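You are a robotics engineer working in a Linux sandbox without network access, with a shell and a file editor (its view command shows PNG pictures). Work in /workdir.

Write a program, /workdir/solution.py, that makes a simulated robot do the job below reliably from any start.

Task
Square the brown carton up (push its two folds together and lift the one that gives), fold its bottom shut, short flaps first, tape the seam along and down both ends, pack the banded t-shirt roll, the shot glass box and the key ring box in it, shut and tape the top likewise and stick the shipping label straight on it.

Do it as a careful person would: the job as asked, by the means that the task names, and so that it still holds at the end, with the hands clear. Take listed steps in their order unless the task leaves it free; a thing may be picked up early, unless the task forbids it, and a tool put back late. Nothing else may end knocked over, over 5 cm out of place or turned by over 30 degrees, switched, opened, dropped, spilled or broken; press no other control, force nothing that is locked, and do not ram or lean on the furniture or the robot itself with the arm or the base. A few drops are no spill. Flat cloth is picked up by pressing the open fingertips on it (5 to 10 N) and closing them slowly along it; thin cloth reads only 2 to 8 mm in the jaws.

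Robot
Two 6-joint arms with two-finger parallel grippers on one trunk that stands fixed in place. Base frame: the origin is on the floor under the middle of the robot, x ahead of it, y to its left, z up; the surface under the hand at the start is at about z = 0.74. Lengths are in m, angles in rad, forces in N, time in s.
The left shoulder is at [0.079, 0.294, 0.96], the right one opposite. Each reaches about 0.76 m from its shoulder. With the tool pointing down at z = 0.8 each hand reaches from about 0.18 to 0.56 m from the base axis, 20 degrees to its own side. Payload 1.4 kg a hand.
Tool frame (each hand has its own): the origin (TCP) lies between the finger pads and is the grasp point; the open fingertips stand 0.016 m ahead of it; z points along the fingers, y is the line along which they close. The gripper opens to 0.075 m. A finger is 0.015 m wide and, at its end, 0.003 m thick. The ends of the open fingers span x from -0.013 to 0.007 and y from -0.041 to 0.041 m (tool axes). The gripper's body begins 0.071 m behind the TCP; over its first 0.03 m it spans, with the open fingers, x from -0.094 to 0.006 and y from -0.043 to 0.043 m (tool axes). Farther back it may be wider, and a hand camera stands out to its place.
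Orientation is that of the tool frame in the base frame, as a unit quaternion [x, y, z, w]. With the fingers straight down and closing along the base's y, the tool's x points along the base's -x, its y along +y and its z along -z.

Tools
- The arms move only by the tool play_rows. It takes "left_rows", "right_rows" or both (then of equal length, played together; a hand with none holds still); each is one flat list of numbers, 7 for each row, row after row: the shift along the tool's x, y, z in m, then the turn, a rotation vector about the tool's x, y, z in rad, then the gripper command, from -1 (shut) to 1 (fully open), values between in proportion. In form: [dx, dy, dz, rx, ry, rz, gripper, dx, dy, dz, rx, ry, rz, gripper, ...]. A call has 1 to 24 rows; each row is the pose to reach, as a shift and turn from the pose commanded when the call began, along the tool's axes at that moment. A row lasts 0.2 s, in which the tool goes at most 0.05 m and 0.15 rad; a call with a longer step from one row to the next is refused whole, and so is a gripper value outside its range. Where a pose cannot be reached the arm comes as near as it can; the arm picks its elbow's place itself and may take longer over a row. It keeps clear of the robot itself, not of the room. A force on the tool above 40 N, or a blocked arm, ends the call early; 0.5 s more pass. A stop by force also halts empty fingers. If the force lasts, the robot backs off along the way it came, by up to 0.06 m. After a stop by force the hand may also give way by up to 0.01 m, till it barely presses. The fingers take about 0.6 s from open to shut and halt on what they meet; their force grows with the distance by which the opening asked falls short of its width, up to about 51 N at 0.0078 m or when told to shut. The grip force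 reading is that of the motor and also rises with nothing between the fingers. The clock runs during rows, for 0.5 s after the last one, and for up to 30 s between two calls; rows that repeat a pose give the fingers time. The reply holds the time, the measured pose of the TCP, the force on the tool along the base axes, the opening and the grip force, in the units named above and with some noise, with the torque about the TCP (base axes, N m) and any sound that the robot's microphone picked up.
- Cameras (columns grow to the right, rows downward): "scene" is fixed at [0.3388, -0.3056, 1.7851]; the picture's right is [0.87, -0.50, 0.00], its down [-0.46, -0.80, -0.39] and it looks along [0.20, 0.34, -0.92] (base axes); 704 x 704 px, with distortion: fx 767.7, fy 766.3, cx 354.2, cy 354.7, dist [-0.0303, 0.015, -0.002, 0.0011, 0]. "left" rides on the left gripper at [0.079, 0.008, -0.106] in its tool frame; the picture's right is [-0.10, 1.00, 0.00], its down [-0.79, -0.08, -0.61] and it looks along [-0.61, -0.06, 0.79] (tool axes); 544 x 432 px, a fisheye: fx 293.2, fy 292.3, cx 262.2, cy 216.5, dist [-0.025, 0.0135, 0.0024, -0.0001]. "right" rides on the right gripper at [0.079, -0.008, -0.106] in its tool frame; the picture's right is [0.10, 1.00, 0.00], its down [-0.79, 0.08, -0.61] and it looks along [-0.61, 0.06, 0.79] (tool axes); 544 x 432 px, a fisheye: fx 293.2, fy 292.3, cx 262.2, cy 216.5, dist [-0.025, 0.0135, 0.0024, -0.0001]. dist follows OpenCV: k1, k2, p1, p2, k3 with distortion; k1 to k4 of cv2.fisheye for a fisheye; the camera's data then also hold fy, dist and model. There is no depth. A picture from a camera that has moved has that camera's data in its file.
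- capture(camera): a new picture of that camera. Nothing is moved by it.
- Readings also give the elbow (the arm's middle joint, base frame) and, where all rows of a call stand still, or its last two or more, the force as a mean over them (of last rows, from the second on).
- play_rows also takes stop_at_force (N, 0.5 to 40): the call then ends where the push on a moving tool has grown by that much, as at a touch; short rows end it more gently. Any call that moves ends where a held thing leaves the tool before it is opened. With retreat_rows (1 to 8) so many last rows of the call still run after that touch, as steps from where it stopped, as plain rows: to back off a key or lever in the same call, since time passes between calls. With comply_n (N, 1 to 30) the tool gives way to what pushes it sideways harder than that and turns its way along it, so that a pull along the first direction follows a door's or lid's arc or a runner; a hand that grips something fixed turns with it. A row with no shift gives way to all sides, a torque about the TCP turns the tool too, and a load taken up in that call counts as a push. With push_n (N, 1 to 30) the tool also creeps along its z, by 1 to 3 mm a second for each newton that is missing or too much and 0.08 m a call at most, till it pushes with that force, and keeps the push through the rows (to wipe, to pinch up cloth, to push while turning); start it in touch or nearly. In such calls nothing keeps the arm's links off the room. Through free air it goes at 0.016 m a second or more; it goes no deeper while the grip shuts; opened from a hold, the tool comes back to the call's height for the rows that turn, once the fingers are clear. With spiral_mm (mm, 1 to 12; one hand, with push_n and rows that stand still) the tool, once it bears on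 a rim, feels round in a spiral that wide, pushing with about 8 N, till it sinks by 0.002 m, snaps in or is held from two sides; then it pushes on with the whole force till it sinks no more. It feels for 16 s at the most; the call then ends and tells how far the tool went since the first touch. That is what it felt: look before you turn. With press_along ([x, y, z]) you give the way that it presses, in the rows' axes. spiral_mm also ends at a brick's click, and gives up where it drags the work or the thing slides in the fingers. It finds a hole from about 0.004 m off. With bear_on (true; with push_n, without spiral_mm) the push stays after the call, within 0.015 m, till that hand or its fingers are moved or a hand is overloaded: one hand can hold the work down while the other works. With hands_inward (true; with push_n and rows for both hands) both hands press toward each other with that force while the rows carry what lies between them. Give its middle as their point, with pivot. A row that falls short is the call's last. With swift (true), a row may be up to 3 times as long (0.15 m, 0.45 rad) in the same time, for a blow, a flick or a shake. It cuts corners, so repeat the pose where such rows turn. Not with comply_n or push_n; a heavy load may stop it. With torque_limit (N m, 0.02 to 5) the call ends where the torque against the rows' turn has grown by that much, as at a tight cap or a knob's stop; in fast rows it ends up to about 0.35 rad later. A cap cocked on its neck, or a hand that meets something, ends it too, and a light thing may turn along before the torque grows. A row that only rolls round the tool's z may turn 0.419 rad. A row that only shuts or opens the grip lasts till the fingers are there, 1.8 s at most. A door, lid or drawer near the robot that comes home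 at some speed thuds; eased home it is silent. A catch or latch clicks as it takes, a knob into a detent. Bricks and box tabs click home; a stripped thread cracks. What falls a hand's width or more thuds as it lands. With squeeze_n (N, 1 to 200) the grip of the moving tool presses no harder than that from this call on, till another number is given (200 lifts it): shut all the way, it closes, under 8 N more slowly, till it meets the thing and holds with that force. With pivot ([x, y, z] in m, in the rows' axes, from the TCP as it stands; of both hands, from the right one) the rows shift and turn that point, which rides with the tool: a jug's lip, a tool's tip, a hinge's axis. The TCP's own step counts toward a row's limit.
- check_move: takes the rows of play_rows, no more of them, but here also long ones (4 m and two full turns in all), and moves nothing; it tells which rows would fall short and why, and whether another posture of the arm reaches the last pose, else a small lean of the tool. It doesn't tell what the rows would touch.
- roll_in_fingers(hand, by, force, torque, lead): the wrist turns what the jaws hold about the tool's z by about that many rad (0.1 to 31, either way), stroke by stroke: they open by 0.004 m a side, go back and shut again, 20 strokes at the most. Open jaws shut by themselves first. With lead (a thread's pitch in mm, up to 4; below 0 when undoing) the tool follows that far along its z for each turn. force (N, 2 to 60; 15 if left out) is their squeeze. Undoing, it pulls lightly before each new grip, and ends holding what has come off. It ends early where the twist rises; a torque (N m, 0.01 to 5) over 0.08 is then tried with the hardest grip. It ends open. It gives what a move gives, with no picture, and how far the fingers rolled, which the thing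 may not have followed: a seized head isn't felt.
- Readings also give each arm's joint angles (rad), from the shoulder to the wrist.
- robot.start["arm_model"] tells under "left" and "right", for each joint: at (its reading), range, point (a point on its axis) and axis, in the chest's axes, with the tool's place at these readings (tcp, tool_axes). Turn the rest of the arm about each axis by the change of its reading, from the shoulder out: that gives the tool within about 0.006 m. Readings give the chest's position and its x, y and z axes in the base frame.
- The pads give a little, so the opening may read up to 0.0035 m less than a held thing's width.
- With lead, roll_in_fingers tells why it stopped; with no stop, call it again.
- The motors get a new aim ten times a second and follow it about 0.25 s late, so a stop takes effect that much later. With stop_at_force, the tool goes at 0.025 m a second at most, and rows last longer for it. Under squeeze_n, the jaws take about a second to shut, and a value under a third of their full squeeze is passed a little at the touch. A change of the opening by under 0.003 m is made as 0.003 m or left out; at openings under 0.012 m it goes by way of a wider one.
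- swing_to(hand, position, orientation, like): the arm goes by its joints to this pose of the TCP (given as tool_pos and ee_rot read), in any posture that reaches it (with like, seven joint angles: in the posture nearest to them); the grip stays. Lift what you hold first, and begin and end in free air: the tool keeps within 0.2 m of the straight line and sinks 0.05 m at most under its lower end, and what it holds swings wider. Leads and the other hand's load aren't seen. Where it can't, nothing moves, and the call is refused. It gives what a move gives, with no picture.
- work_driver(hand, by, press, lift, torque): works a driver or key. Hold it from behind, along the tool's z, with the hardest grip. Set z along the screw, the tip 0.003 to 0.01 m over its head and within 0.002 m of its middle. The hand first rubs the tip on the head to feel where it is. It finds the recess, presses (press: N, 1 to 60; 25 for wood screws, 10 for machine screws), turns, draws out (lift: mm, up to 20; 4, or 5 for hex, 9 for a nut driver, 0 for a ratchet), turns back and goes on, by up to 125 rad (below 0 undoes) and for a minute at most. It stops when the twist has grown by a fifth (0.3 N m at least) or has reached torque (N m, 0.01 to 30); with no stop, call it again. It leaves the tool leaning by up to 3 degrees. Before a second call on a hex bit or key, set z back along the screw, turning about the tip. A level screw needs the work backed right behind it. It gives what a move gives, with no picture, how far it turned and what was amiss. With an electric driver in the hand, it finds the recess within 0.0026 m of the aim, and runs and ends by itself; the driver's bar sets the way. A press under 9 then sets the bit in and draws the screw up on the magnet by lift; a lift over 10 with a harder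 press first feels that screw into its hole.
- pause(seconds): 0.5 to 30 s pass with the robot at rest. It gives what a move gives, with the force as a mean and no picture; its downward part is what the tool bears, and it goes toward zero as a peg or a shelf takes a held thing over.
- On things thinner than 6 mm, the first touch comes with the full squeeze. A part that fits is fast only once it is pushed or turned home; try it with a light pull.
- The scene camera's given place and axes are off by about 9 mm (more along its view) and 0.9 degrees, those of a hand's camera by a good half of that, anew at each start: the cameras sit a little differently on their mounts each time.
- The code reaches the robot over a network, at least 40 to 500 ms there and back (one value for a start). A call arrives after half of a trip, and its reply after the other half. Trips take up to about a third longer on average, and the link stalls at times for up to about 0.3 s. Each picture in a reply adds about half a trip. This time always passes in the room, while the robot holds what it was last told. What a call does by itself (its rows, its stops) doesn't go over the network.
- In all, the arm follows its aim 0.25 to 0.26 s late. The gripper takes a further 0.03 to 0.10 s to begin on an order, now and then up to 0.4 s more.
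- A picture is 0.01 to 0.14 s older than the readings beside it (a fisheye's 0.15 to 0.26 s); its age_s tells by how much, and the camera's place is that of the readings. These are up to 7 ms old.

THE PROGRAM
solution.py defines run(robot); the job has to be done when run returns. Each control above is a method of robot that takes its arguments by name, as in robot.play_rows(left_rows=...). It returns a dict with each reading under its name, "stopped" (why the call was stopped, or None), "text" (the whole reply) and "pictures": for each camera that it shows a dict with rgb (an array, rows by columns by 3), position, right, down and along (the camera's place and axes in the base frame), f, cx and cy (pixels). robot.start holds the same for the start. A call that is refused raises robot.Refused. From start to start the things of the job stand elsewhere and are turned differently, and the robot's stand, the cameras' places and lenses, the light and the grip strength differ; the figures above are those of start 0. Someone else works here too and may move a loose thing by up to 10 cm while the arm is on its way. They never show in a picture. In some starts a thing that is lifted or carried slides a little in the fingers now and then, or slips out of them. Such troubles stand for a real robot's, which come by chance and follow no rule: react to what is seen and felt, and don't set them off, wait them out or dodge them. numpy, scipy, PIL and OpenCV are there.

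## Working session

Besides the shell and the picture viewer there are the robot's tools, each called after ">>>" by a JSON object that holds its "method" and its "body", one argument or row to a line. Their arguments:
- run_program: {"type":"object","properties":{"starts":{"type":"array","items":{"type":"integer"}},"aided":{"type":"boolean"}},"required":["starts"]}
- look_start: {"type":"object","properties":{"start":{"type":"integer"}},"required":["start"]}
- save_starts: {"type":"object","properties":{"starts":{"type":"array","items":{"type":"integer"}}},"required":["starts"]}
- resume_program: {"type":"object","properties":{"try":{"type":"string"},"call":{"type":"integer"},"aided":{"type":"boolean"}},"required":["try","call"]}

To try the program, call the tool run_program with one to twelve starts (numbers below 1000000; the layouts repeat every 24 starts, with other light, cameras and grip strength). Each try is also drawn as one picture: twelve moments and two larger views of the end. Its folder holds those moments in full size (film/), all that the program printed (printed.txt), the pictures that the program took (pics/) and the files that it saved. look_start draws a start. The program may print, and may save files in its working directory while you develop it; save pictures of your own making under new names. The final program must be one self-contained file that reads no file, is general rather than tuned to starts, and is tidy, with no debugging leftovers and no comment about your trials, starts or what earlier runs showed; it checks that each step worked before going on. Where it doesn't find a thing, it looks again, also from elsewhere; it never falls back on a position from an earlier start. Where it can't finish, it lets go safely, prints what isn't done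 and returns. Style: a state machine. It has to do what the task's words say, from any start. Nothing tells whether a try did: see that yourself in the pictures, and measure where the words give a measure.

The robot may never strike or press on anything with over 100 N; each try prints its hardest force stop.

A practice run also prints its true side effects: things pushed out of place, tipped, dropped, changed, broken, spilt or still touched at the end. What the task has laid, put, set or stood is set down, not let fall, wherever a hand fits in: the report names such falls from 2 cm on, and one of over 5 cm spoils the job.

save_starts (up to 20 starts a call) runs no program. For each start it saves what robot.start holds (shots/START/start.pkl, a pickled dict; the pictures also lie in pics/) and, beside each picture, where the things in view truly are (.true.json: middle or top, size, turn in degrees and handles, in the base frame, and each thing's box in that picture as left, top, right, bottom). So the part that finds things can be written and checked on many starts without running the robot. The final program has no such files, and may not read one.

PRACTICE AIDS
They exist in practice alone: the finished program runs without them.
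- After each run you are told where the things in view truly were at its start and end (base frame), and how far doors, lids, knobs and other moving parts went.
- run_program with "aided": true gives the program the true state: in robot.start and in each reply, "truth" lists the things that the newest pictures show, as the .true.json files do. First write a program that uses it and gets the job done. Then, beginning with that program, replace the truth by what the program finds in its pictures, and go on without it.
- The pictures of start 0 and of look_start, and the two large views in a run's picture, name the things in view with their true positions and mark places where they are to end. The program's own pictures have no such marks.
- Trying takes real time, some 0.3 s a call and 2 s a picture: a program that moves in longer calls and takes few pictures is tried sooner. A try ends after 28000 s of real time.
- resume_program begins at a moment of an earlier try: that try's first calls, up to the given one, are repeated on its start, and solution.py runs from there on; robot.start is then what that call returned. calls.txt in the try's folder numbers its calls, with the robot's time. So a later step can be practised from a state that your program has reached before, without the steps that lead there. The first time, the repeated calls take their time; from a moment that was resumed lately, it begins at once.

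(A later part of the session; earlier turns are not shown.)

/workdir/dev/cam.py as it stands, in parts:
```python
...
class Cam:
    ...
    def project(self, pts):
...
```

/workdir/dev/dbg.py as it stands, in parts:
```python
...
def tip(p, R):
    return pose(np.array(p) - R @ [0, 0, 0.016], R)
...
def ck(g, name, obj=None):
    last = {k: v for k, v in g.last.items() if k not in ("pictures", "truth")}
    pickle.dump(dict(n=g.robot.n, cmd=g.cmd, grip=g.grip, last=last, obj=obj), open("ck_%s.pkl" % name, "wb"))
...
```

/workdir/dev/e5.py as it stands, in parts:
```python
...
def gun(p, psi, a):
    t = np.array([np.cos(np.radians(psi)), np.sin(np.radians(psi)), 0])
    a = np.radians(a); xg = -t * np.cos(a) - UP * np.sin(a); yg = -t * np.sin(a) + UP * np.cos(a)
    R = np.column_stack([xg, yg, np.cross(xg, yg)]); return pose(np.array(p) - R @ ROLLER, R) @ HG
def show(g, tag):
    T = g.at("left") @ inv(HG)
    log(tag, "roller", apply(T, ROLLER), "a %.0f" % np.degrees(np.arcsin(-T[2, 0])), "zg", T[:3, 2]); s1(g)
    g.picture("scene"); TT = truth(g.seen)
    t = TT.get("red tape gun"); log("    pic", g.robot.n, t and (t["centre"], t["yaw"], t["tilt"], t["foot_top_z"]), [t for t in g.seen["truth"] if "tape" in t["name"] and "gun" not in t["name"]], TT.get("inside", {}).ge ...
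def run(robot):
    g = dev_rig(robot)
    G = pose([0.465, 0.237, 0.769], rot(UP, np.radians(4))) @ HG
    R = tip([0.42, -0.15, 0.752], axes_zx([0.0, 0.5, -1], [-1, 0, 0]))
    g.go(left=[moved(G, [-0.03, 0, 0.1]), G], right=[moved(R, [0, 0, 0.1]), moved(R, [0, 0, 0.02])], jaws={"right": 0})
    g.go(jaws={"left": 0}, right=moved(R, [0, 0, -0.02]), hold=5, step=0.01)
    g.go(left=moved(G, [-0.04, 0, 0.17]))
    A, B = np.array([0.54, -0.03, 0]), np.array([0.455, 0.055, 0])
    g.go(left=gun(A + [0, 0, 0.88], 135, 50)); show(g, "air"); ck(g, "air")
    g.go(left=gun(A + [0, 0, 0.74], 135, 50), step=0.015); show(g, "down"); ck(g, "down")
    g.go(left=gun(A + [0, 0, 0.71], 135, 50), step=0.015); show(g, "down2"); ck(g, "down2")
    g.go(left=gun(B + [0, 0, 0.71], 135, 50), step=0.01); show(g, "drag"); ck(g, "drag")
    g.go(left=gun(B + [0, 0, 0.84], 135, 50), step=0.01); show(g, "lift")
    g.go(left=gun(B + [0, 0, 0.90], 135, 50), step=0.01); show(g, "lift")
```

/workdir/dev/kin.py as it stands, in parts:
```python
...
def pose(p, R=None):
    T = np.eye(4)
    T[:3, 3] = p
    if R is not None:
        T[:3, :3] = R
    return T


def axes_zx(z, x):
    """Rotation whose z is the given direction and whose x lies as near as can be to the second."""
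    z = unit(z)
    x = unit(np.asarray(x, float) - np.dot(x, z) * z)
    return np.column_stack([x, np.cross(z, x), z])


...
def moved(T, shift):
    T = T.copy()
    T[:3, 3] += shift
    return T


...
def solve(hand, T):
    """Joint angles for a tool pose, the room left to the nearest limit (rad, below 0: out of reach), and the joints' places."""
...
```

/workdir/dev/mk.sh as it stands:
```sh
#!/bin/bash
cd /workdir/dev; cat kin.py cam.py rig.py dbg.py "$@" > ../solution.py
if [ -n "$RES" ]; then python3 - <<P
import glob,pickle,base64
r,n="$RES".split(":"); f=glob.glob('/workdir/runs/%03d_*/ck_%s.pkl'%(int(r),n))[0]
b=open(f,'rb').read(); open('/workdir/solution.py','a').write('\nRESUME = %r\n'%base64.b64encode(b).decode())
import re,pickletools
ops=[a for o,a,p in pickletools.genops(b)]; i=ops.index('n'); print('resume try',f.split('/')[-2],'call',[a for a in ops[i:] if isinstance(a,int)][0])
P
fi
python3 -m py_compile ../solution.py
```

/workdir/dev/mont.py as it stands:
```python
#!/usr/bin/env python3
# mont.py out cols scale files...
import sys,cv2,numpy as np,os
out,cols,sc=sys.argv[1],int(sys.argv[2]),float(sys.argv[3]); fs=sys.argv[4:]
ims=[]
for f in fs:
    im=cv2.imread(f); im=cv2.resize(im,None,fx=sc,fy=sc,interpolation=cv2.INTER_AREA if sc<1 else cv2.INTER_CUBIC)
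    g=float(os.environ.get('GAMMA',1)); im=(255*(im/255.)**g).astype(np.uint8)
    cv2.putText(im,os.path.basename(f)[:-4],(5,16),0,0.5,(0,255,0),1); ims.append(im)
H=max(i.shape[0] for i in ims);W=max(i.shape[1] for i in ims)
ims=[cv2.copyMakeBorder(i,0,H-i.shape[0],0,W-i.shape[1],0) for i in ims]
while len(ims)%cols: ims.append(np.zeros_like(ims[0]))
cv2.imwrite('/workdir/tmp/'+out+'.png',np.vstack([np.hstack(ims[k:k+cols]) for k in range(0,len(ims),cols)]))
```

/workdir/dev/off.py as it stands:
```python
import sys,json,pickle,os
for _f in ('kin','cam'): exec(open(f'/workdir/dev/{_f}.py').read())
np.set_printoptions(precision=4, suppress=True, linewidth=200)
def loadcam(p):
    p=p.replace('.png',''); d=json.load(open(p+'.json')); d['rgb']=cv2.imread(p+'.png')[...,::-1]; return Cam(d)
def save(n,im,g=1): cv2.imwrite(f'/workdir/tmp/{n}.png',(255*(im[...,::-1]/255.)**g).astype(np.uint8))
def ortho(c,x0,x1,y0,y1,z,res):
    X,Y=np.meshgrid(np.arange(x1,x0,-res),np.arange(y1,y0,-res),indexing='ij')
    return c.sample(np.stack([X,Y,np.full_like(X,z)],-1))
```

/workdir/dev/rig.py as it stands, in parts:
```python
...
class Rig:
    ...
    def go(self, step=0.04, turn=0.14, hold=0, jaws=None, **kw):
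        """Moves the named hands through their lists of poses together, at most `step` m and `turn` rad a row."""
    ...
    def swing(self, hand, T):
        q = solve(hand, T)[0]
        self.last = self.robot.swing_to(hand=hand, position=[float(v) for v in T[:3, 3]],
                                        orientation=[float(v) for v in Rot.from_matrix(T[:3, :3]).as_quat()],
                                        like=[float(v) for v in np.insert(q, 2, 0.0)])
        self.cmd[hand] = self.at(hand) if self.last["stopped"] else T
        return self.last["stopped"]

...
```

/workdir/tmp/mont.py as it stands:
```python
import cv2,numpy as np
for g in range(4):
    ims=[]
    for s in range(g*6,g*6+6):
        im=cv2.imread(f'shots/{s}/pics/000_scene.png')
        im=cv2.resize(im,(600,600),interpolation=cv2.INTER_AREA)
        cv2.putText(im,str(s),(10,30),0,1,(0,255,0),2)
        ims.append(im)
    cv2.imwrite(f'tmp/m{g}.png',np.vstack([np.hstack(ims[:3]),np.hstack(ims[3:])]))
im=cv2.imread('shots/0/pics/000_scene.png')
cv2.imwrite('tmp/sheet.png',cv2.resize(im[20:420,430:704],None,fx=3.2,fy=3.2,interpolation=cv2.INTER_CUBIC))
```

```bash
cd /workdir; dev/show; GAMMA=0.8 dev/mont.py a 3 0.8 $(ls $(dev/last)/pics/*scene.png | tail -6)
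```

```text
/workdir/runs/015_start7/
air roller [ 0.5148 -0.0235  0.8429] a 56 zg [-0.7275 -0.6847  0.0433]
 l [0.468 0.044 1.022] e[ -5   1 -28] F[-1  0 -5] | r [ 0.422 -0.158  0.772] e[ 2  0 25] F[-7 -1 14] 
    pic 5 ([0.495, 0.011, 0.975], -54.0, 85, [0.81, 1.141]) [] [0.467, 0.06, 0.818]
down roller [ 0.5603 -0.0471  0.7767] a 44 zg [-0.6913 -0.7226 -0.0014]
 l [0.478 0.037 0.934] e[ 5 -6 24] F[0 1 6] | r [ 0.422 -0.158  0.772] e[ 2  0 25] F[-6 -2 12] 
    pic 7 ([0.516, 0.003, 0.9], -45.0, 88, [0.747, 1.054]) [] [0.467, 0.06, 0.819]
down2 roller [ 0.578  -0.0553  0.7744] a 39 zg [-0.6713 -0.7412 -0.0062]
 l [0.483 0.035 0.921] e[11 -8 42] F[-1 -1  6] | r [ 0.422 -0.158  0.772] e[ 2  0 25] F[-6 -1 12] 
    pic 9 ([0.524, -0.001, 0.894], -43.0, 89, [0.747, 1.04]) [] [0.467, 0.06, 0.819]
drag roller [0.5011 0.0207 0.7704] a 36 zg [-0.6608 -0.7505  0.0137]
 l [0.402 0.116 0.911] e[ 14 -12  31] F[ 4 -2  2] | r [ 0.422 -0.157  0.772] e[ 2  0 25] F[-7 -2 14] 
    pic 11 ([0.446, 0.082, 0.888], -42.0, 88, [0.746, 1.03]) [] [0.467, 0.06, 0.818]
lift roller [0.434  0.0678 0.8098] a 56 zg [-0.7201 -0.6936  0.0207]
 l [0.382 0.133 0.988] e[ -5   4 -22] F[ 0  1 -6] | r [ 0.422 -0.157  0.772] e[ 2  0 25] F[-7 -2 13] 
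    pic 13 ([0.412, 0.101, 0.945], -51.0, 87, [0.781, 1.109]) [] [0.467, 0.06, 0.818]
lift roller [0.4348 0.0647 0.8671] a 56 zg [-0.7228 -0.6906  0.0233]
 l [0.385 0.129 1.046] e[ -3   1 -24] F[ 5 -5 -4] | r [ 0.422 -0.157  0.772] e[ 2  0 25] F[-6 -1 13] 
    pic 15 ([0.414, 0.097, 1.002], -51.0, 87, [0.838, 1.166]) [] [0.467, 0.06, 0.818]
15 24.9 s capture
```

View /workdir/tmp/a.png

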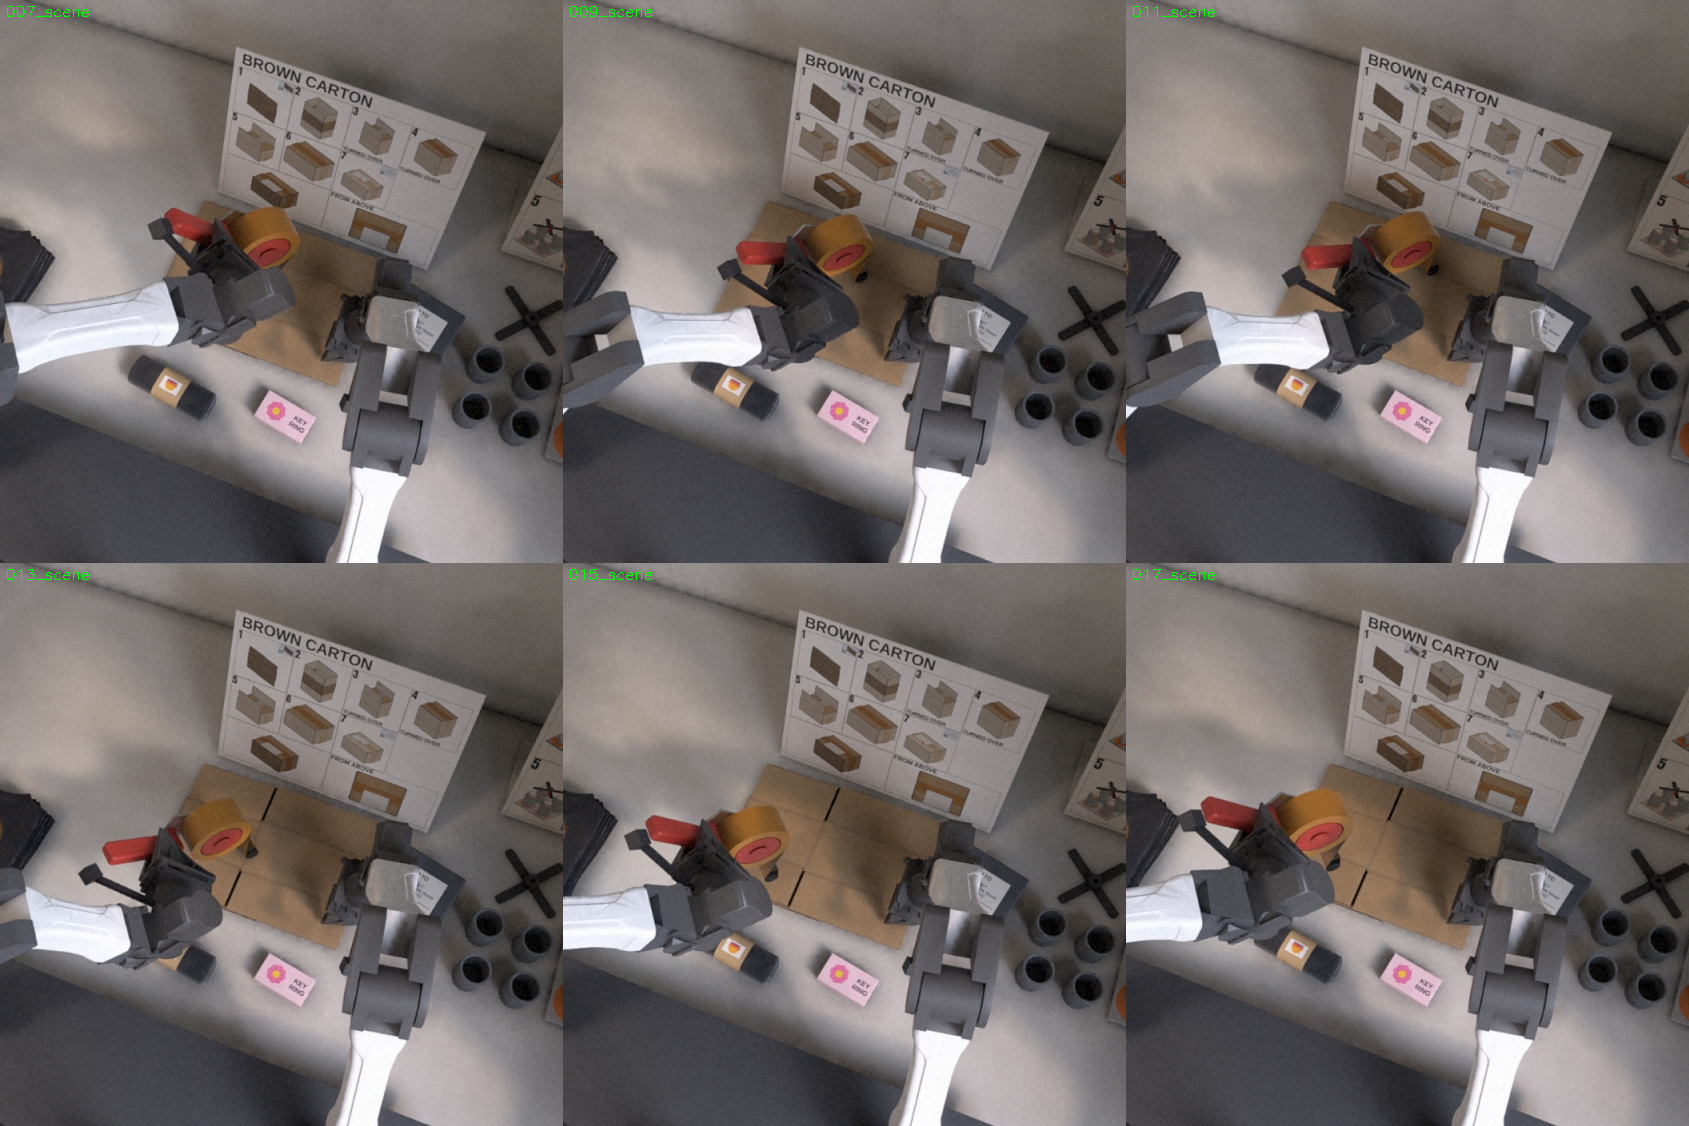

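```bash
cd /workdir; cat > tmp/v.py <<'E'
exec(open('/workdir/dev/off.py').read())
def crop(p,x,y,w,s):
    im=cv2.imread(p)[...,::-1][y-w:y+w,x-w:x+w]; return cv2.resize(im,(s,s),interpolation=cv2.INTER_CUBIC)
ims=[crop('runs/014_start7/pics/011_scene.png',285,345,45,450),crop('runs/014_start7/pics/007_scene.png',300,345,90,450),crop('runs/014_start7/pics/017_scene.png',285,300,70,450),
crop('runs/005_start7/pics/013_right.png',280,90,70,450),crop('runs/005_start7/pics/018_right.png',290,80,60,450),crop('start0/pics/000_scene.png',430,160,40,450)]
save('a',np.vstack([np.hstack(ims[:3]),np.hstack(ims[3:])]),0.7)
E
python3 tmp/v.py
```

```text
(no output)
```

View /workdir/tmp/a.png

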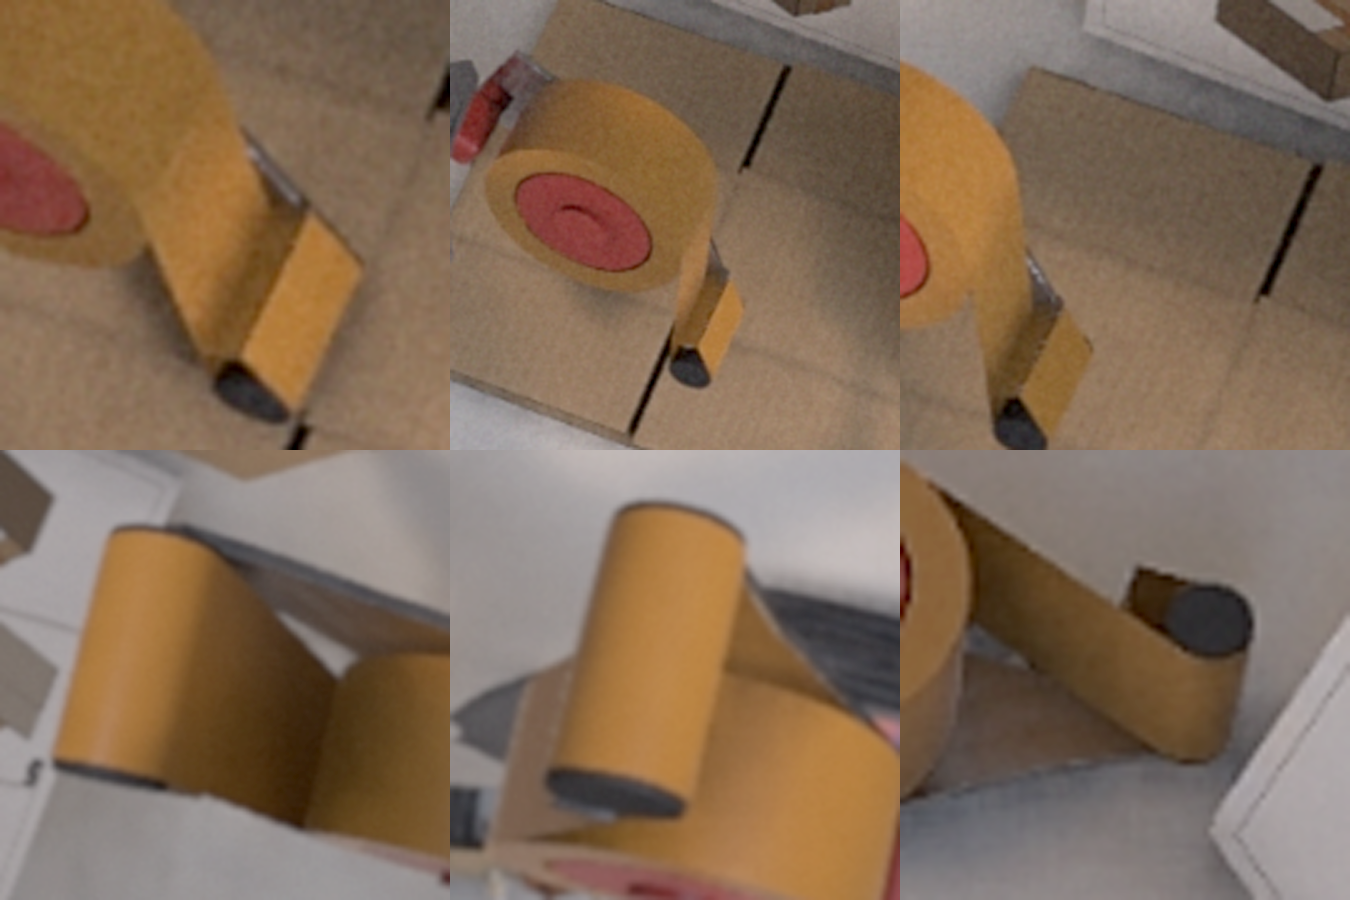

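```bash
cd /workdir; python3 - <<'E'
s=open('dev/e5.py').read()
i=s.index("    A, B = np.array")
s=s[:i]+'''    A, B = np.array([0.43, 0.05, 0]), np.array([0.53, 0.07, 0])
    g.go(left=moved(G, [-0.1, 0, 0.25]))
    g.swing("left", gun(A + [0, 0, 0.85], 12, 95)); show(g, "air"); ck(g, "air")
    g.go(left=gun(A + [0, 0, 0.74], 12, 95), step=0.015); show(g, "down"); ck(g, "down")
    g.go(left=gun(A + [0, 0, 0.72], 12, 95), step=0.015); show(g, "down2"); ck(g, "down2")
    g.go(left=gun(B + [0, 0, 0.72], 12, 95), step=0.01); show(g, "drag"); ck(g, "drag")
    g.go(left=gun(B + [0, 0, 0.81], 12, 95), step=0.01); show(g, "lift")
    g.go(left=gun(B + [0.03, 0, 0.84], 12, 95), step=0.01); show(g, "lift")
'''
s=s.replace("R = tip([0.42, -0.15, 0.752], axes_zx([0.0, 0.5, -1], [-1, 0, 0]))","R = tip([0.41, -0.13, 0.752], axes_zx([0.0, 0.2, -1], [-1, 0, 0]))")
open('dev/e6.py','w').write(s)
E
dev/mk.sh e6.py; python3 - <<'E'
exec(open('/workdir/dev/off.py').read()); exec(open('/workdir/dev/e6.py').read())
for p,a in [([.43,.05,.85],95),([.43,.05,.72],95),([.53,.07,.72],95),([.56,.07,.84],95),([.53,.07,.72],125)]:
    print(solve('left',gun(p,12,a))[:2])
E
```

```text
(array([ 0.3802, -0.0213,  2.0362,  0.4909,  0.9204,  2.3407]), np.float64(-0.28172085882442266))
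(array([ 0.3802,  0.2262,  2.3485, -0.0688,  0.9204,  2.3407]), np.float64(-0.28172085882442266))
(array([0.2387, 0.5116, 1.9039, 0.1878, 0.8418, 2.1879]), np.float64(-0.12893362468890102))
(array([0.2219, 0.4563, 1.4726, 0.6874, 0.8333, 2.1685]), np.float64(-0.10952589454981831))
(array([ 0.4266,  0.4531,  2.5564, -0.8276,  1.1623,  2.1296]), np.float64(-0.07062548562857351))
```

```bash
cd /workdir; python3 - <<'E'
exec(open('/workdir/dev/off.py').read()); exec(open('/workdir/dev/e6.py').read())
for psi in (0,-15,-30):
  print(psi,[round(solve('left',gun(p,psi,a))[1],2) for p,a in [([.43,.1,.85],95),([.43,.1,.72],95),([.53,.07,.72],95),([.56,.06,.84],95),([.53,.07,.72],125),([.43,.1,.72],125)]])
E
sed -i 's/, 12, 95/, -15, 95/g; s/np.array(\[0.43, 0.05, 0\])/np.array([0.43, 0.10, 0])/' dev/e6.py; dev/mk.sh e6.py
```

```text
0 [np.float64(0.26), np.float64(0.26), np.float64(0.21), np.float64(0.19), np.float64(0.21), np.float64(0.15)]
-15 [np.float64(0.19), np.float64(0.66), np.float64(0.45), np.float64(-0.26), np.float64(0.59), np.float64(0.44)]
-30 [np.float64(-0.22), np.float64(0.24), np.float64(-0.29), np.float64(-0.75), np.float64(0.52), np.float64(0.54)]
```

>>> {"method": "run_program", "body": {
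  "starts": [7],
  "aided": true
}}

```text
start 7: the program ran to its end; ended at 22 s after 16 calls; force stops 0; side effects: carton back bottom is still touched; tape gun is still touched; picture: runs/016_start7/film.png
truly, at the start (base frame, m): banded t-shirt roll middle [0.28, 0.068, 0.76], turned 82.0 degrees; brown carton inside top [0.467, 0.06, 0.818], turned -90.0 degrees; shot glass box middle [0.346, -0.31, 0.762], turned -91.0 degrees; key ring box middle [0.303, -0.128, 0.753], turned -100.0 degrees; shipping label middle [0.492, -0.28, 0.815], turned -103.0 degrees; brown carton left bottom flap middle [0.426, 0.09, 0.748], turned to 0.0 degrees (shut 90.0, open 0.0); brown carton front bottom flap middle [0.422, 0.06, 0.742], turned to 0.0 degrees (shut 90.0, open 0.0); brown carton back bottom flap middle [0.422, -0.09, 0.751], turned to 0.0 degrees (shut 90.0, open 0.0); brown carton left wall middle [0.511, 0.09, 0.748], turned to 2.0 degrees (shut 90.0, open 0.0); label feeder middle [0.517, -0.286, 0.777], turned -103.0 degrees; brown carton back wall middle [0.511, -0.09, 0.751], turned to 178.0 degrees (shut 90.0, open 0.0); silicone wrap middle [0.422, -0.415, 0.772], turned -90.0 degrees; red tape gun middle [0.557, 0.26, 0.769], turned 4.0 degrees; brown carton left top flap middle [0.596, 0.089, 0.748], turned to 0.0 degrees (shut 90.0, open 0.0); folded printed t-shirt middle [0.338, 0.466, 0.792], turned -90.0 degrees; brown carton front top flap middle [0.6, 0.059, 0.742], turned to 0.0 degrees (shut 90.0, open 0.0)
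truly, at the end (base frame, m): banded t-shirt roll middle [0.28, 0.068, 0.76], turned 82.0 degrees; brown carton inside top [0.467, 0.057, 0.822], turned -90.0 degrees; shot glass box middle [0.346, -0.31, 0.762], turned -91.0 degrees; key ring box middle [0.303, -0.128, 0.753], turned -100.0 degrees; shipping label middle [0.492, -0.28, 0.815], turned -103.0 degrees; brown carton back bottom flap middle [0.422, -0.09, 0.749], turned to 0.5 degrees (shut 90.0, open 0.0); red tape gun middle [0.505, 0.102, 0.933], turned 48.0 degrees; brown carton back wall middle [0.511, -0.091, 0.749], turned to 178.0 degrees (shut 90.0, open 0.0); label feeder middle [0.517, -0.286, 0.777], turned -103.0 degrees; brown carton back top flap middle [0.6, -0.091, 0.749], turned to 0.0 degrees (shut 90.0, open 0.0); brown carton front bottom flap middle [0.422, 0.06, 0.745], turned to 0.1 degrees (shut 90.0, open 0.0); brown carton left bottom flap middle [0.426, 0.09, 0.753], turned to 0.2 degrees (shut 90.0, open 0.0); brown carton left wall middle [0.511, 0.089, 0.753], turned to 2.0 degrees (shut 90.0, open 0.0); brown carton left top flap middle [0.596, 0.089, 0.753], turned to 0.3 degrees (shut 90.0, open 0.0); brown carton front top flap middle [0.6, 0.059, 0.745], turned to 0.1 degrees (shut 90.0, open 0.0); silicone wrap middle [0.422, -0.415, 0.772], turned -90.0 degrees
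truly, parts that move: brown carton left bottom flap turns from 90 (shut) to 0 (open) degrees: 0 at the start, 0 to 0.3 on the way, 0.2 at the end; brown carton front bottom flap turns from 90 (shut) to 0 (open) degrees: 0 at the start, 0 to 0.1 on the way, 0.1 at the end; brown carton back bottom flap turns from 90 (shut) to 0 (open) degrees: 0 at the start, 0 to 0.6 on the way, 0.5 at the end; brown carton left wall turns from 90 (shut) to 0 (open) degrees: 2 at the start, 2 to 2 on the way, 2 at the end; brown carton back wall turns from 90 (shut) to 0 (open) degrees: 178 at the start, 178 to 178 on the way, 178 at the end; brown carton left top flap turns from 90 (shut) to 0 (open) degrees: 0 at the start, 0 to 0.3 on the way, 0.3 at the end; brown carton front top flap turns from 90 (shut) to 0 (open) degrees: 0 at the start, 0 to 0.1 on the way, 0.1 at the end; brown carton back top flap turns from 90 (shut) to 0 (open) degrees: 0 at the start, 0 to 0 on the way, 0 at the end
```

```bash
cd /workdir; dev/show; cat > dev/crop.py <<'E'
#!/usr/bin/env python3
# crop.py x y z halfsize_m cols px files... : crops round a world point -> tmp/a.png
import sys
exec(open('/workdir/dev/off.py').read())
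a=sys.argv[1:]; P=np.array(a[:3],float); hs=float(a[3]); cols=int(a[4]); px=int(a[5]); ims=[]
for f in a[6:]:
    c=loadcam(f)
    if c.fisheye: im=cv2.resize(c.rgb[::-1,::-1],(px,int(px*432/544)),interpolation=cv2.INTER_AREA); im=cv2.copyMakeBorder(im,0,px-im.shape[0],0,0,0)
    else:
        u=c.project(P); w=hs*c.f[0]/np.linalg.norm(P-c.T[:3,3]); s=px/(2*w)
        im=cv2.warpAffine(c.rgb,np.array([[s,0,-s*(u[0]-w)],[0,s,-s*(u[1]-w)]]),(px,px),flags=cv2.INTER_CUBIC)
    im=np.ascontiguousarray(im); cv2.putText(im,os.path.basename(f)[:-4],(5,14),0,0.45,(0,255,0),1); ims.append(im)
while len(ims)%cols: ims.append(np.zeros_like(ims[0]))
save('a',np.vstack([np.hstack(ims[k:k+cols]) for k in range(0,len(ims),cols)]),float(os.environ.get('GAMMA',0.75)))
E
chmod +x dev/crop.py; dev/crop.py 0.47 0.08 0.82 0.2 3 400 $(ls $(dev/last)/pics/*scene.png | tail -6)
```

```text
/workdir/runs/016_start7/
air roller [0.4334 0.1084 0.8351] a 85 zg [0.2735 0.961  0.04  ]
 l [0.383 0.111 1.025] e[  2   2 -15] F[ 7  0 -3] | r [ 0.412 -0.133  0.765] e[ 2  0 17] F[-1 -1  8] 
    pic 6 ([0.377, 0.132, 0.965], 78.0, 84, [0.809, 1.121]) [] [0.467, 0.057, 0.822]
down roller [0.4545 0.0805 0.7725] a 79 zg [ 0.2748  0.9605 -0.044 ]
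 l [0.388 0.104 0.956] e[ 8 -5 26] F[1 1 8] | r [ 0.412 -0.132  0.768] e[ 2  1 20] F[ 0  0 10] 
    pic 8 ([0.388, 0.119, 0.897], -6.0, 89, [0.737, 1.057]) [] [0.467, 0.06, 0.818]
down2 roller [0.4689 0.0671 0.773 ] a 74 zg [ 0.2821  0.9555 -0.086 ]
 l [0.394 0.101 0.952] e[13 -8 41] F[ 0 -1 10] | r [ 0.412 -0.132  0.768] e[ 2  1 20] F[ 0 -1  9] 
    pic 10 ([0.397, 0.112, 0.892], -25.0, 92, [0.729, 1.055]) [] [0.467, 0.06, 0.818]
drag roller [0.5647 0.0367 0.7755] a 74 zg [ 0.2912  0.9521 -0.0932]
 l [0.49  0.073 0.954] e[ 9 -6 44] F[-5  1  6] | r [ 0.412 -0.132  0.768] e[ 2  1 20] F[ 0  0 10] 
    pic 12 ([0.494, 0.084, 0.893], -27.0, 92, [0.73, 1.056]) [] [0.467, 0.06, 0.818]
lift roller [0.5316 0.0773 0.7964] a 85 zg [0.2661 0.9636 0.0266]
 l [0.482 0.082 0.987] e[  1   3 -14] F[-11   1  -7] | r [ 0.412 -0.132  0.765] e[ 2  1 17] F[ 0 -1  8] 
    pic 14 ([0.475, 0.105, 0.926], 78.0, 84, [0.77, 1.082]) [] [0.467, 0.057, 0.822]
!!REACH left -0.28 [0.1412 1.1412 0.2402 1.8172 0.6963 1.3829] [0.5109 0.079  1.0304]
   >> left hand out of reach, approached as far as the arm can: row 3 (row 3: joint 4 at its end (1 is at the shoulder); short by 0.004 m and 0.0 rad)
lift roller [0.5711 0.0763 0.8093] a 81 zg [0.2577 0.965  0.0477]
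 l [0.508 0.08  0.996] e[ -3   1 -35] F[-7 -1 -7] | r [ 0.412 -0.132  0.765] e[ 2  1 17] F[ 0 -1  8] 
    pic 16 ([0.505, 0.102, 0.933], 48.0, 83, [0.773, 1.092]) [] [0.467, 0.057, 0.822]
16 21.8 s capture
```

View /workdir/tmp/a.png

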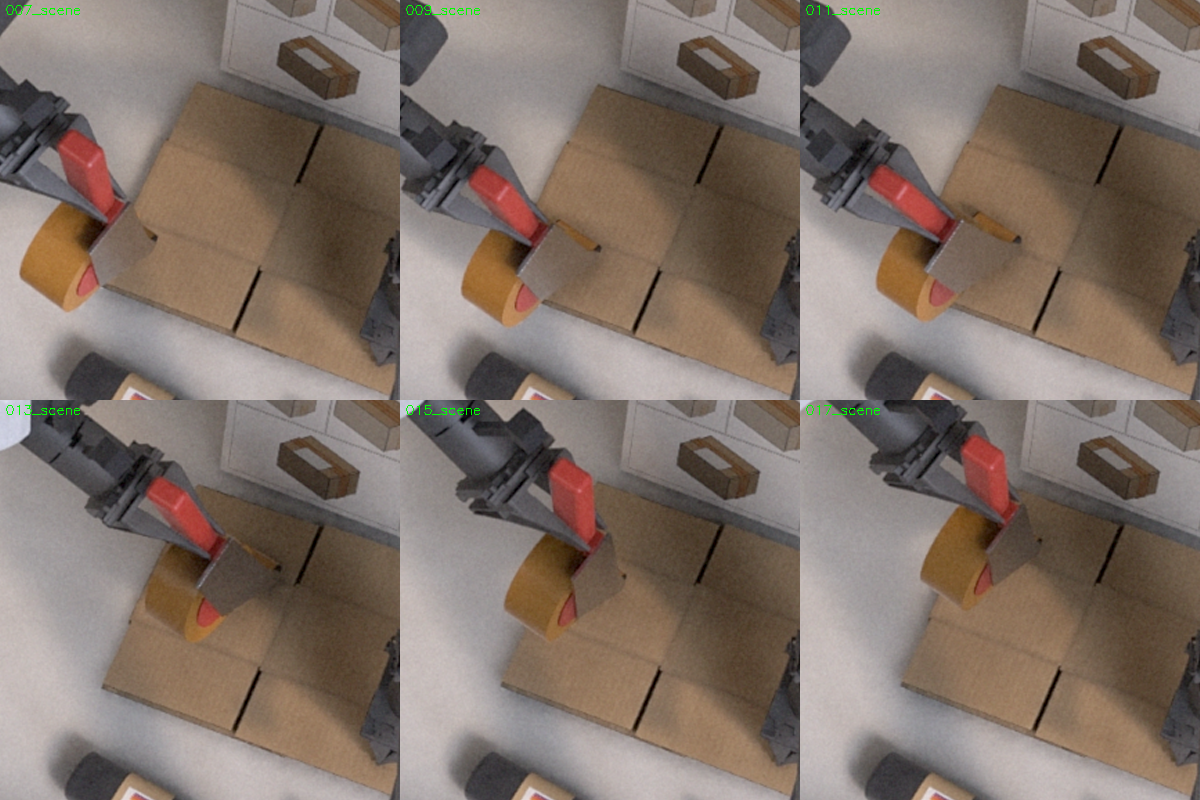

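```bash
cd /workdir; python3 - <<'E'
s=open('dev/e5.py').read()
i=s.index("    G = pose([0.465")
s=s[:i]+'''    A, B = np.array([0.44, 0.112, 0]), np.array([0.56, 0.112, 0])
    g.go(left=gun(A + [0, 0, 0.80], 0, 115))
    g.go(left=gun(A + [0, 0, 0.73], 0, 115), step=0.015); show(g, "down")
    g.go(left=gun(A + [0.02, 0, 0.72], 0, 128), step=0.015, turn=0.04); show(g, "tail")
    g.go(left=gun(B + [0, 0, 0.72], 0, 125), step=0.01); show(g, "drag")
    g.go(left=gun(B + [-0.03, 0, 0.70], 0, 85), step=0.01, turn=0.05); show(g, "up")
    g.go(left=gun(A + [-0.03, 0, 0.70], 0, 85), step=0.01); show(g, "back")
    g.go(left=gun(A + [0.0, 0, 0.84], 0, 95), step=0.01); show(g, "lift")
'''
open('dev/e6.py','w').write(s)
E
RES=16:air dev/mk.sh e6.py
```

```text
resume try 016_start7 call 6
```

>>> {"method": "resume_program", "body": {
  "try": "016_start7",
  "call": 6,
  "aided": true
}}

```text
start 7: the program ran to its end; ended at 30 s after 13 calls; force stops 0; side effects: carton back bottom is still touched; tape gun is still touched; picture: runs/017_start7/film.png
truly, at the start (base frame, m): banded t-shirt roll middle [0.28, 0.068, 0.76], turned 82.0 degrees; brown carton inside top [0.467, 0.06, 0.818], turned -90.0 degrees; shot glass box middle [0.346, -0.31, 0.762], turned -91.0 degrees; key ring box middle [0.303, -0.128, 0.753], turned -100.0 degrees; shipping label middle [0.492, -0.28, 0.815], turned -103.0 degrees; brown carton left bottom flap middle [0.426, 0.09, 0.748], turned to 0.0 degrees (shut 90.0, open 0.0); brown carton front bottom flap middle [0.422, 0.06, 0.742], turned to 0.0 degrees (shut 90.0, open 0.0); brown carton back bottom flap middle [0.422, -0.09, 0.751], turned to 0.0 degrees (shut 90.0, open 0.0); brown carton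 left wall middle [0.511, 0.09, 0.748], turned to 2.0 degrees (shut 90.0, open 0.0); label feeder middle [0.517, -0.286, 0.777], turned -103.0 degrees; brown carton back wall middle [0.511, -0.09, 0.751], turned to 178.0 degrees (shut 90.0, open 0.0); silicone wrap middle [0.422, -0.415, 0.772], turned -90.0 degrees; red tape gun middle [0.557, 0.26, 0.769], turned 4.0 degrees; brown carton left top flap middle [0.596, 0.089, 0.748], turned to 0.0 degrees (shut 90.0, open 0.0); folded printed t-shirt middle [0.338, 0.466, 0.792], turned -90.0 degrees; brown carton front top flap middle [0.6, 0.059, 0.742], turned to 0.0 degrees (shut 90.0, open 0.0)
truly, at the end (base frame, m): banded t-shirt roll middle [0.28, 0.068, 0.76], turned 82.0 degrees; brown carton inside top [0.467, 0.057, 0.822], turned -90.0 degrees; shot glass box middle [0.346, -0.31, 0.762], turned -91.0 degrees; key ring box middle [0.303, -0.128, 0.753], turned -100.0 degrees; shipping label middle [0.492, -0.28, 0.815], turned -103.0 degrees; brown carton back bottom flap middle [0.422, -0.09, 0.749], turned to 0.4 degrees (shut 90.0, open 0.0); red tape gun middle [0.377, 0.134, 0.949], turned 103.0 degrees; brown carton back wall middle [0.511, -0.091, 0.749], turned to 178.0 degrees (shut 90.0, open 0.0); label feeder middle [0.517, -0.286, 0.777], turned -103.0 degrees; brown carton back top flap middle [0.6, -0.091, 0.749], turned to 0.0 degrees (shut 90.0, open 0.0); brown carton front bottom flap middle [0.422, 0.06, 0.745], turned to -0.0 degrees (shut 90.0, open 0.0); brown carton left bottom flap middle [0.426, 0.09, 0.753], turned to 0.4 degrees (shut 90.0, open 0.0); brown carton left wall middle [0.511, 0.089, 0.753], turned to 2.0 degrees (shut 90.0, open 0.0); brown carton front top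 flap middle [0.6, 0.059, 0.745], turned to 0.1 degrees (shut 90.0, open 0.0); silicone wrap middle [0.422, -0.415, 0.772], turned -90.0 degrees; brown carton left top flap middle [0.596, 0.089, 0.753], turned to 0.2 degrees (shut 90.0, open 0.0)
truly, parts that move: brown carton left bottom flap turns from 90 (shut) to 0 (open) degrees: 0 at the start, 0 to 0.6 on the way, 0.4 at the end; brown carton front bottom flap turns from 90 (shut) to 0 (open) degrees: 0 at the start, -0.1 to 0.1 on the way, -0 at the end; brown carton back bottom flap turns from 90 (shut) to 0 (open) degrees: 0 at the start, 0 to 0.6 on the way, 0.4 at the end; brown carton left wall turns from 90 (shut) to 0 (open) degrees: 2 at the start, 2 to 2 on the way, 2 at the end; brown carton back wall turns from 90 (shut) to 0 (open) degrees: 178 at the start, 178 to 178 on the way, 178 at the end; brown carton left top flap turns from 90 (shut) to 0 (open) degrees: 0 at the start, 0 to 0.5 on the way, 0.2 at the end; brown carton front top flap turns from 90 (shut) to 0 (open) degrees: 0 at the start, -0.1 to 0.1 on the way, 0.1 at the end; brown carton back top flap turns from 90 (shut) to 0 (open) degrees: 0 at the start, 0 to 0 on the way, 0 at the end
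```

```bash
cd /workdir; dev/show; dev/crop.py 0.47 0.08 0.82 0.2 3 400 $(ls $(dev/last)/pics/*scene.png | tail -6)
```

```text
/workdir/runs/017_start7/
down roller [0.492  0.1022 0.784 ] a 53 zg [ 0.031   0.9994 -0.0143]
 l [0.349 0.105 0.919] e[21 -3 28] F[0 0 6] | r [ 0.412 -0.132  0.768] e[ 2  1 20] F[0 0 9] 
    pic 9 ([0.375, 0.12, 0.854], 6.0, 88, [0.69, 1.018]) [] [0.467, 0.06, 0.818]
tail roller [0.5005 0.0921 0.7947] a 40 zg [ 0.046   0.9965 -0.0702]
 l [0.331 0.103 0.895] e[17 -5 42] F[-1  4 14] | r [ 0.412 -0.132  0.768] e[ 2  1 20] F[ 0 -1  9] 
    pic 11 ([0.372, 0.116, 0.834], 1.0, 92, [0.68, 0.988]) [] [0.467, 0.06, 0.818]
drag roller [0.5923 0.085  0.7866] a 44 zg [ 0.0748  0.9952 -0.0623]
 l [0.432 0.1   0.899] e[10 -8 39] F[-6  0  7] | r [ 0.412 -0.132  0.768] e[ 2  1 20] F[-2 -1  9] 
    pic 13 ([0.465, 0.11, 0.838], 0.0, 90, [0.68, 0.996]) [] [0.467, 0.06, 0.818]
up roller [0.613  0.0822 0.7733] a 76 zg [ 0.0701  0.992  -0.1052]
 l [0.54  0.103 0.955] e[26 -5 59] F[-6  0  8] | r [ 0.412 -0.132  0.768] e[ 2  1 20] F[-1 -1  9] 
    pic 15 ([0.54, 0.114, 0.894], -9.0, 91, [0.733, 1.055]) [] [0.467, 0.06, 0.818]
back roller [0.5115 0.0747 0.775 ] a 73 zg [ 0.0934  0.9883 -0.1205]
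 l [0.428 0.1   0.952] e[34 -8 55] F[ 3  2 10] | r [ 0.412 -0.132  0.768] e[ 2  1 20] F[ 0 -2 10] 
    pic 17 ([0.434, 0.111, 0.89], -13.0, 92, [0.726, 1.054]) [] [0.467, 0.06, 0.818]
lift roller [0.433  0.126  0.8193] a 86 zg [-0.0024  0.9987  0.0516]
 l [0.389 0.112 1.011] e[ -1   4 -20] F[ 0  0 -7] | r [ 0.412 -0.132  0.765] e[ 2  1 17] F[ 0 -1  8] 
    pic 19 ([0.377, 0.134, 0.949], 103.0, 81, [0.791, 1.107]) [] [0.467, 0.057, 0.822]
19 30.1 s capture
```

View /workdir/tmp/a.png

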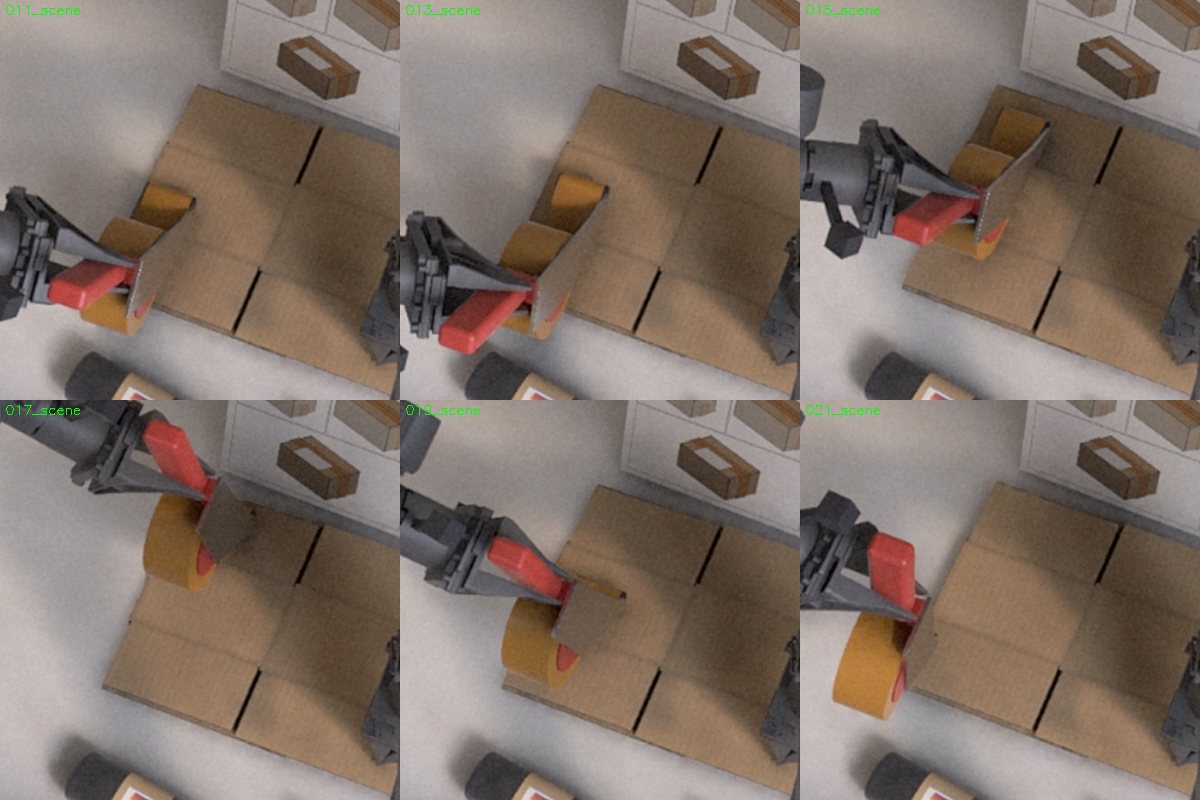

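```bash
cd /workdir
cat tmp/tab2.py | head -30; cat > tmp/map.py <<'E'
exec(open('/workdir/dev/off.py').read())
ims=[]
for s in range(24):
    c=loadcam(f'shots/{s}/pics/000_scene.png')
    im=ortho(c,0.1,0.85,-0.55,0.55,0.75,0.0028).copy()
    def px(x,y): return (int((0.55-y)/0.0028),int((0.85-x)/0.0028))
    for x in (0.2,0.4,0.6): cv2.line(im,px(x,.55),px(x,-.55),(0,255,255),1)
    for y in (-.4,-.2,0,.2,.4): cv2.line(im,px(.1,y),px(.85,y),(0,255,255) if y==0 else (0,140,140),1)
    cv2.putText(im,str(s),(4,18),0,0.6,(0,255,0),2); ims.append(im)
save('a',np.vstack([np.hstack(ims[k:k+4]) for k in range(0,24,4)]),0.8)
E
python3 tmp/map.py
```

```text
import json,pickle,numpy as np
seen=set()
for s in range(24):
    for c in ['scene','left','right']:
        for t in json.load(open(f'shots/{s}/pics/000_{c}.true.json'))['things']:
            if t['name'] in('brown carton','red tape gun','label feeder','folded printed t-shirt'):
                t.pop('box',None)
                if (s,t['name']) not in seen: print(s,t)
                seen.add((s,t['name']))
```

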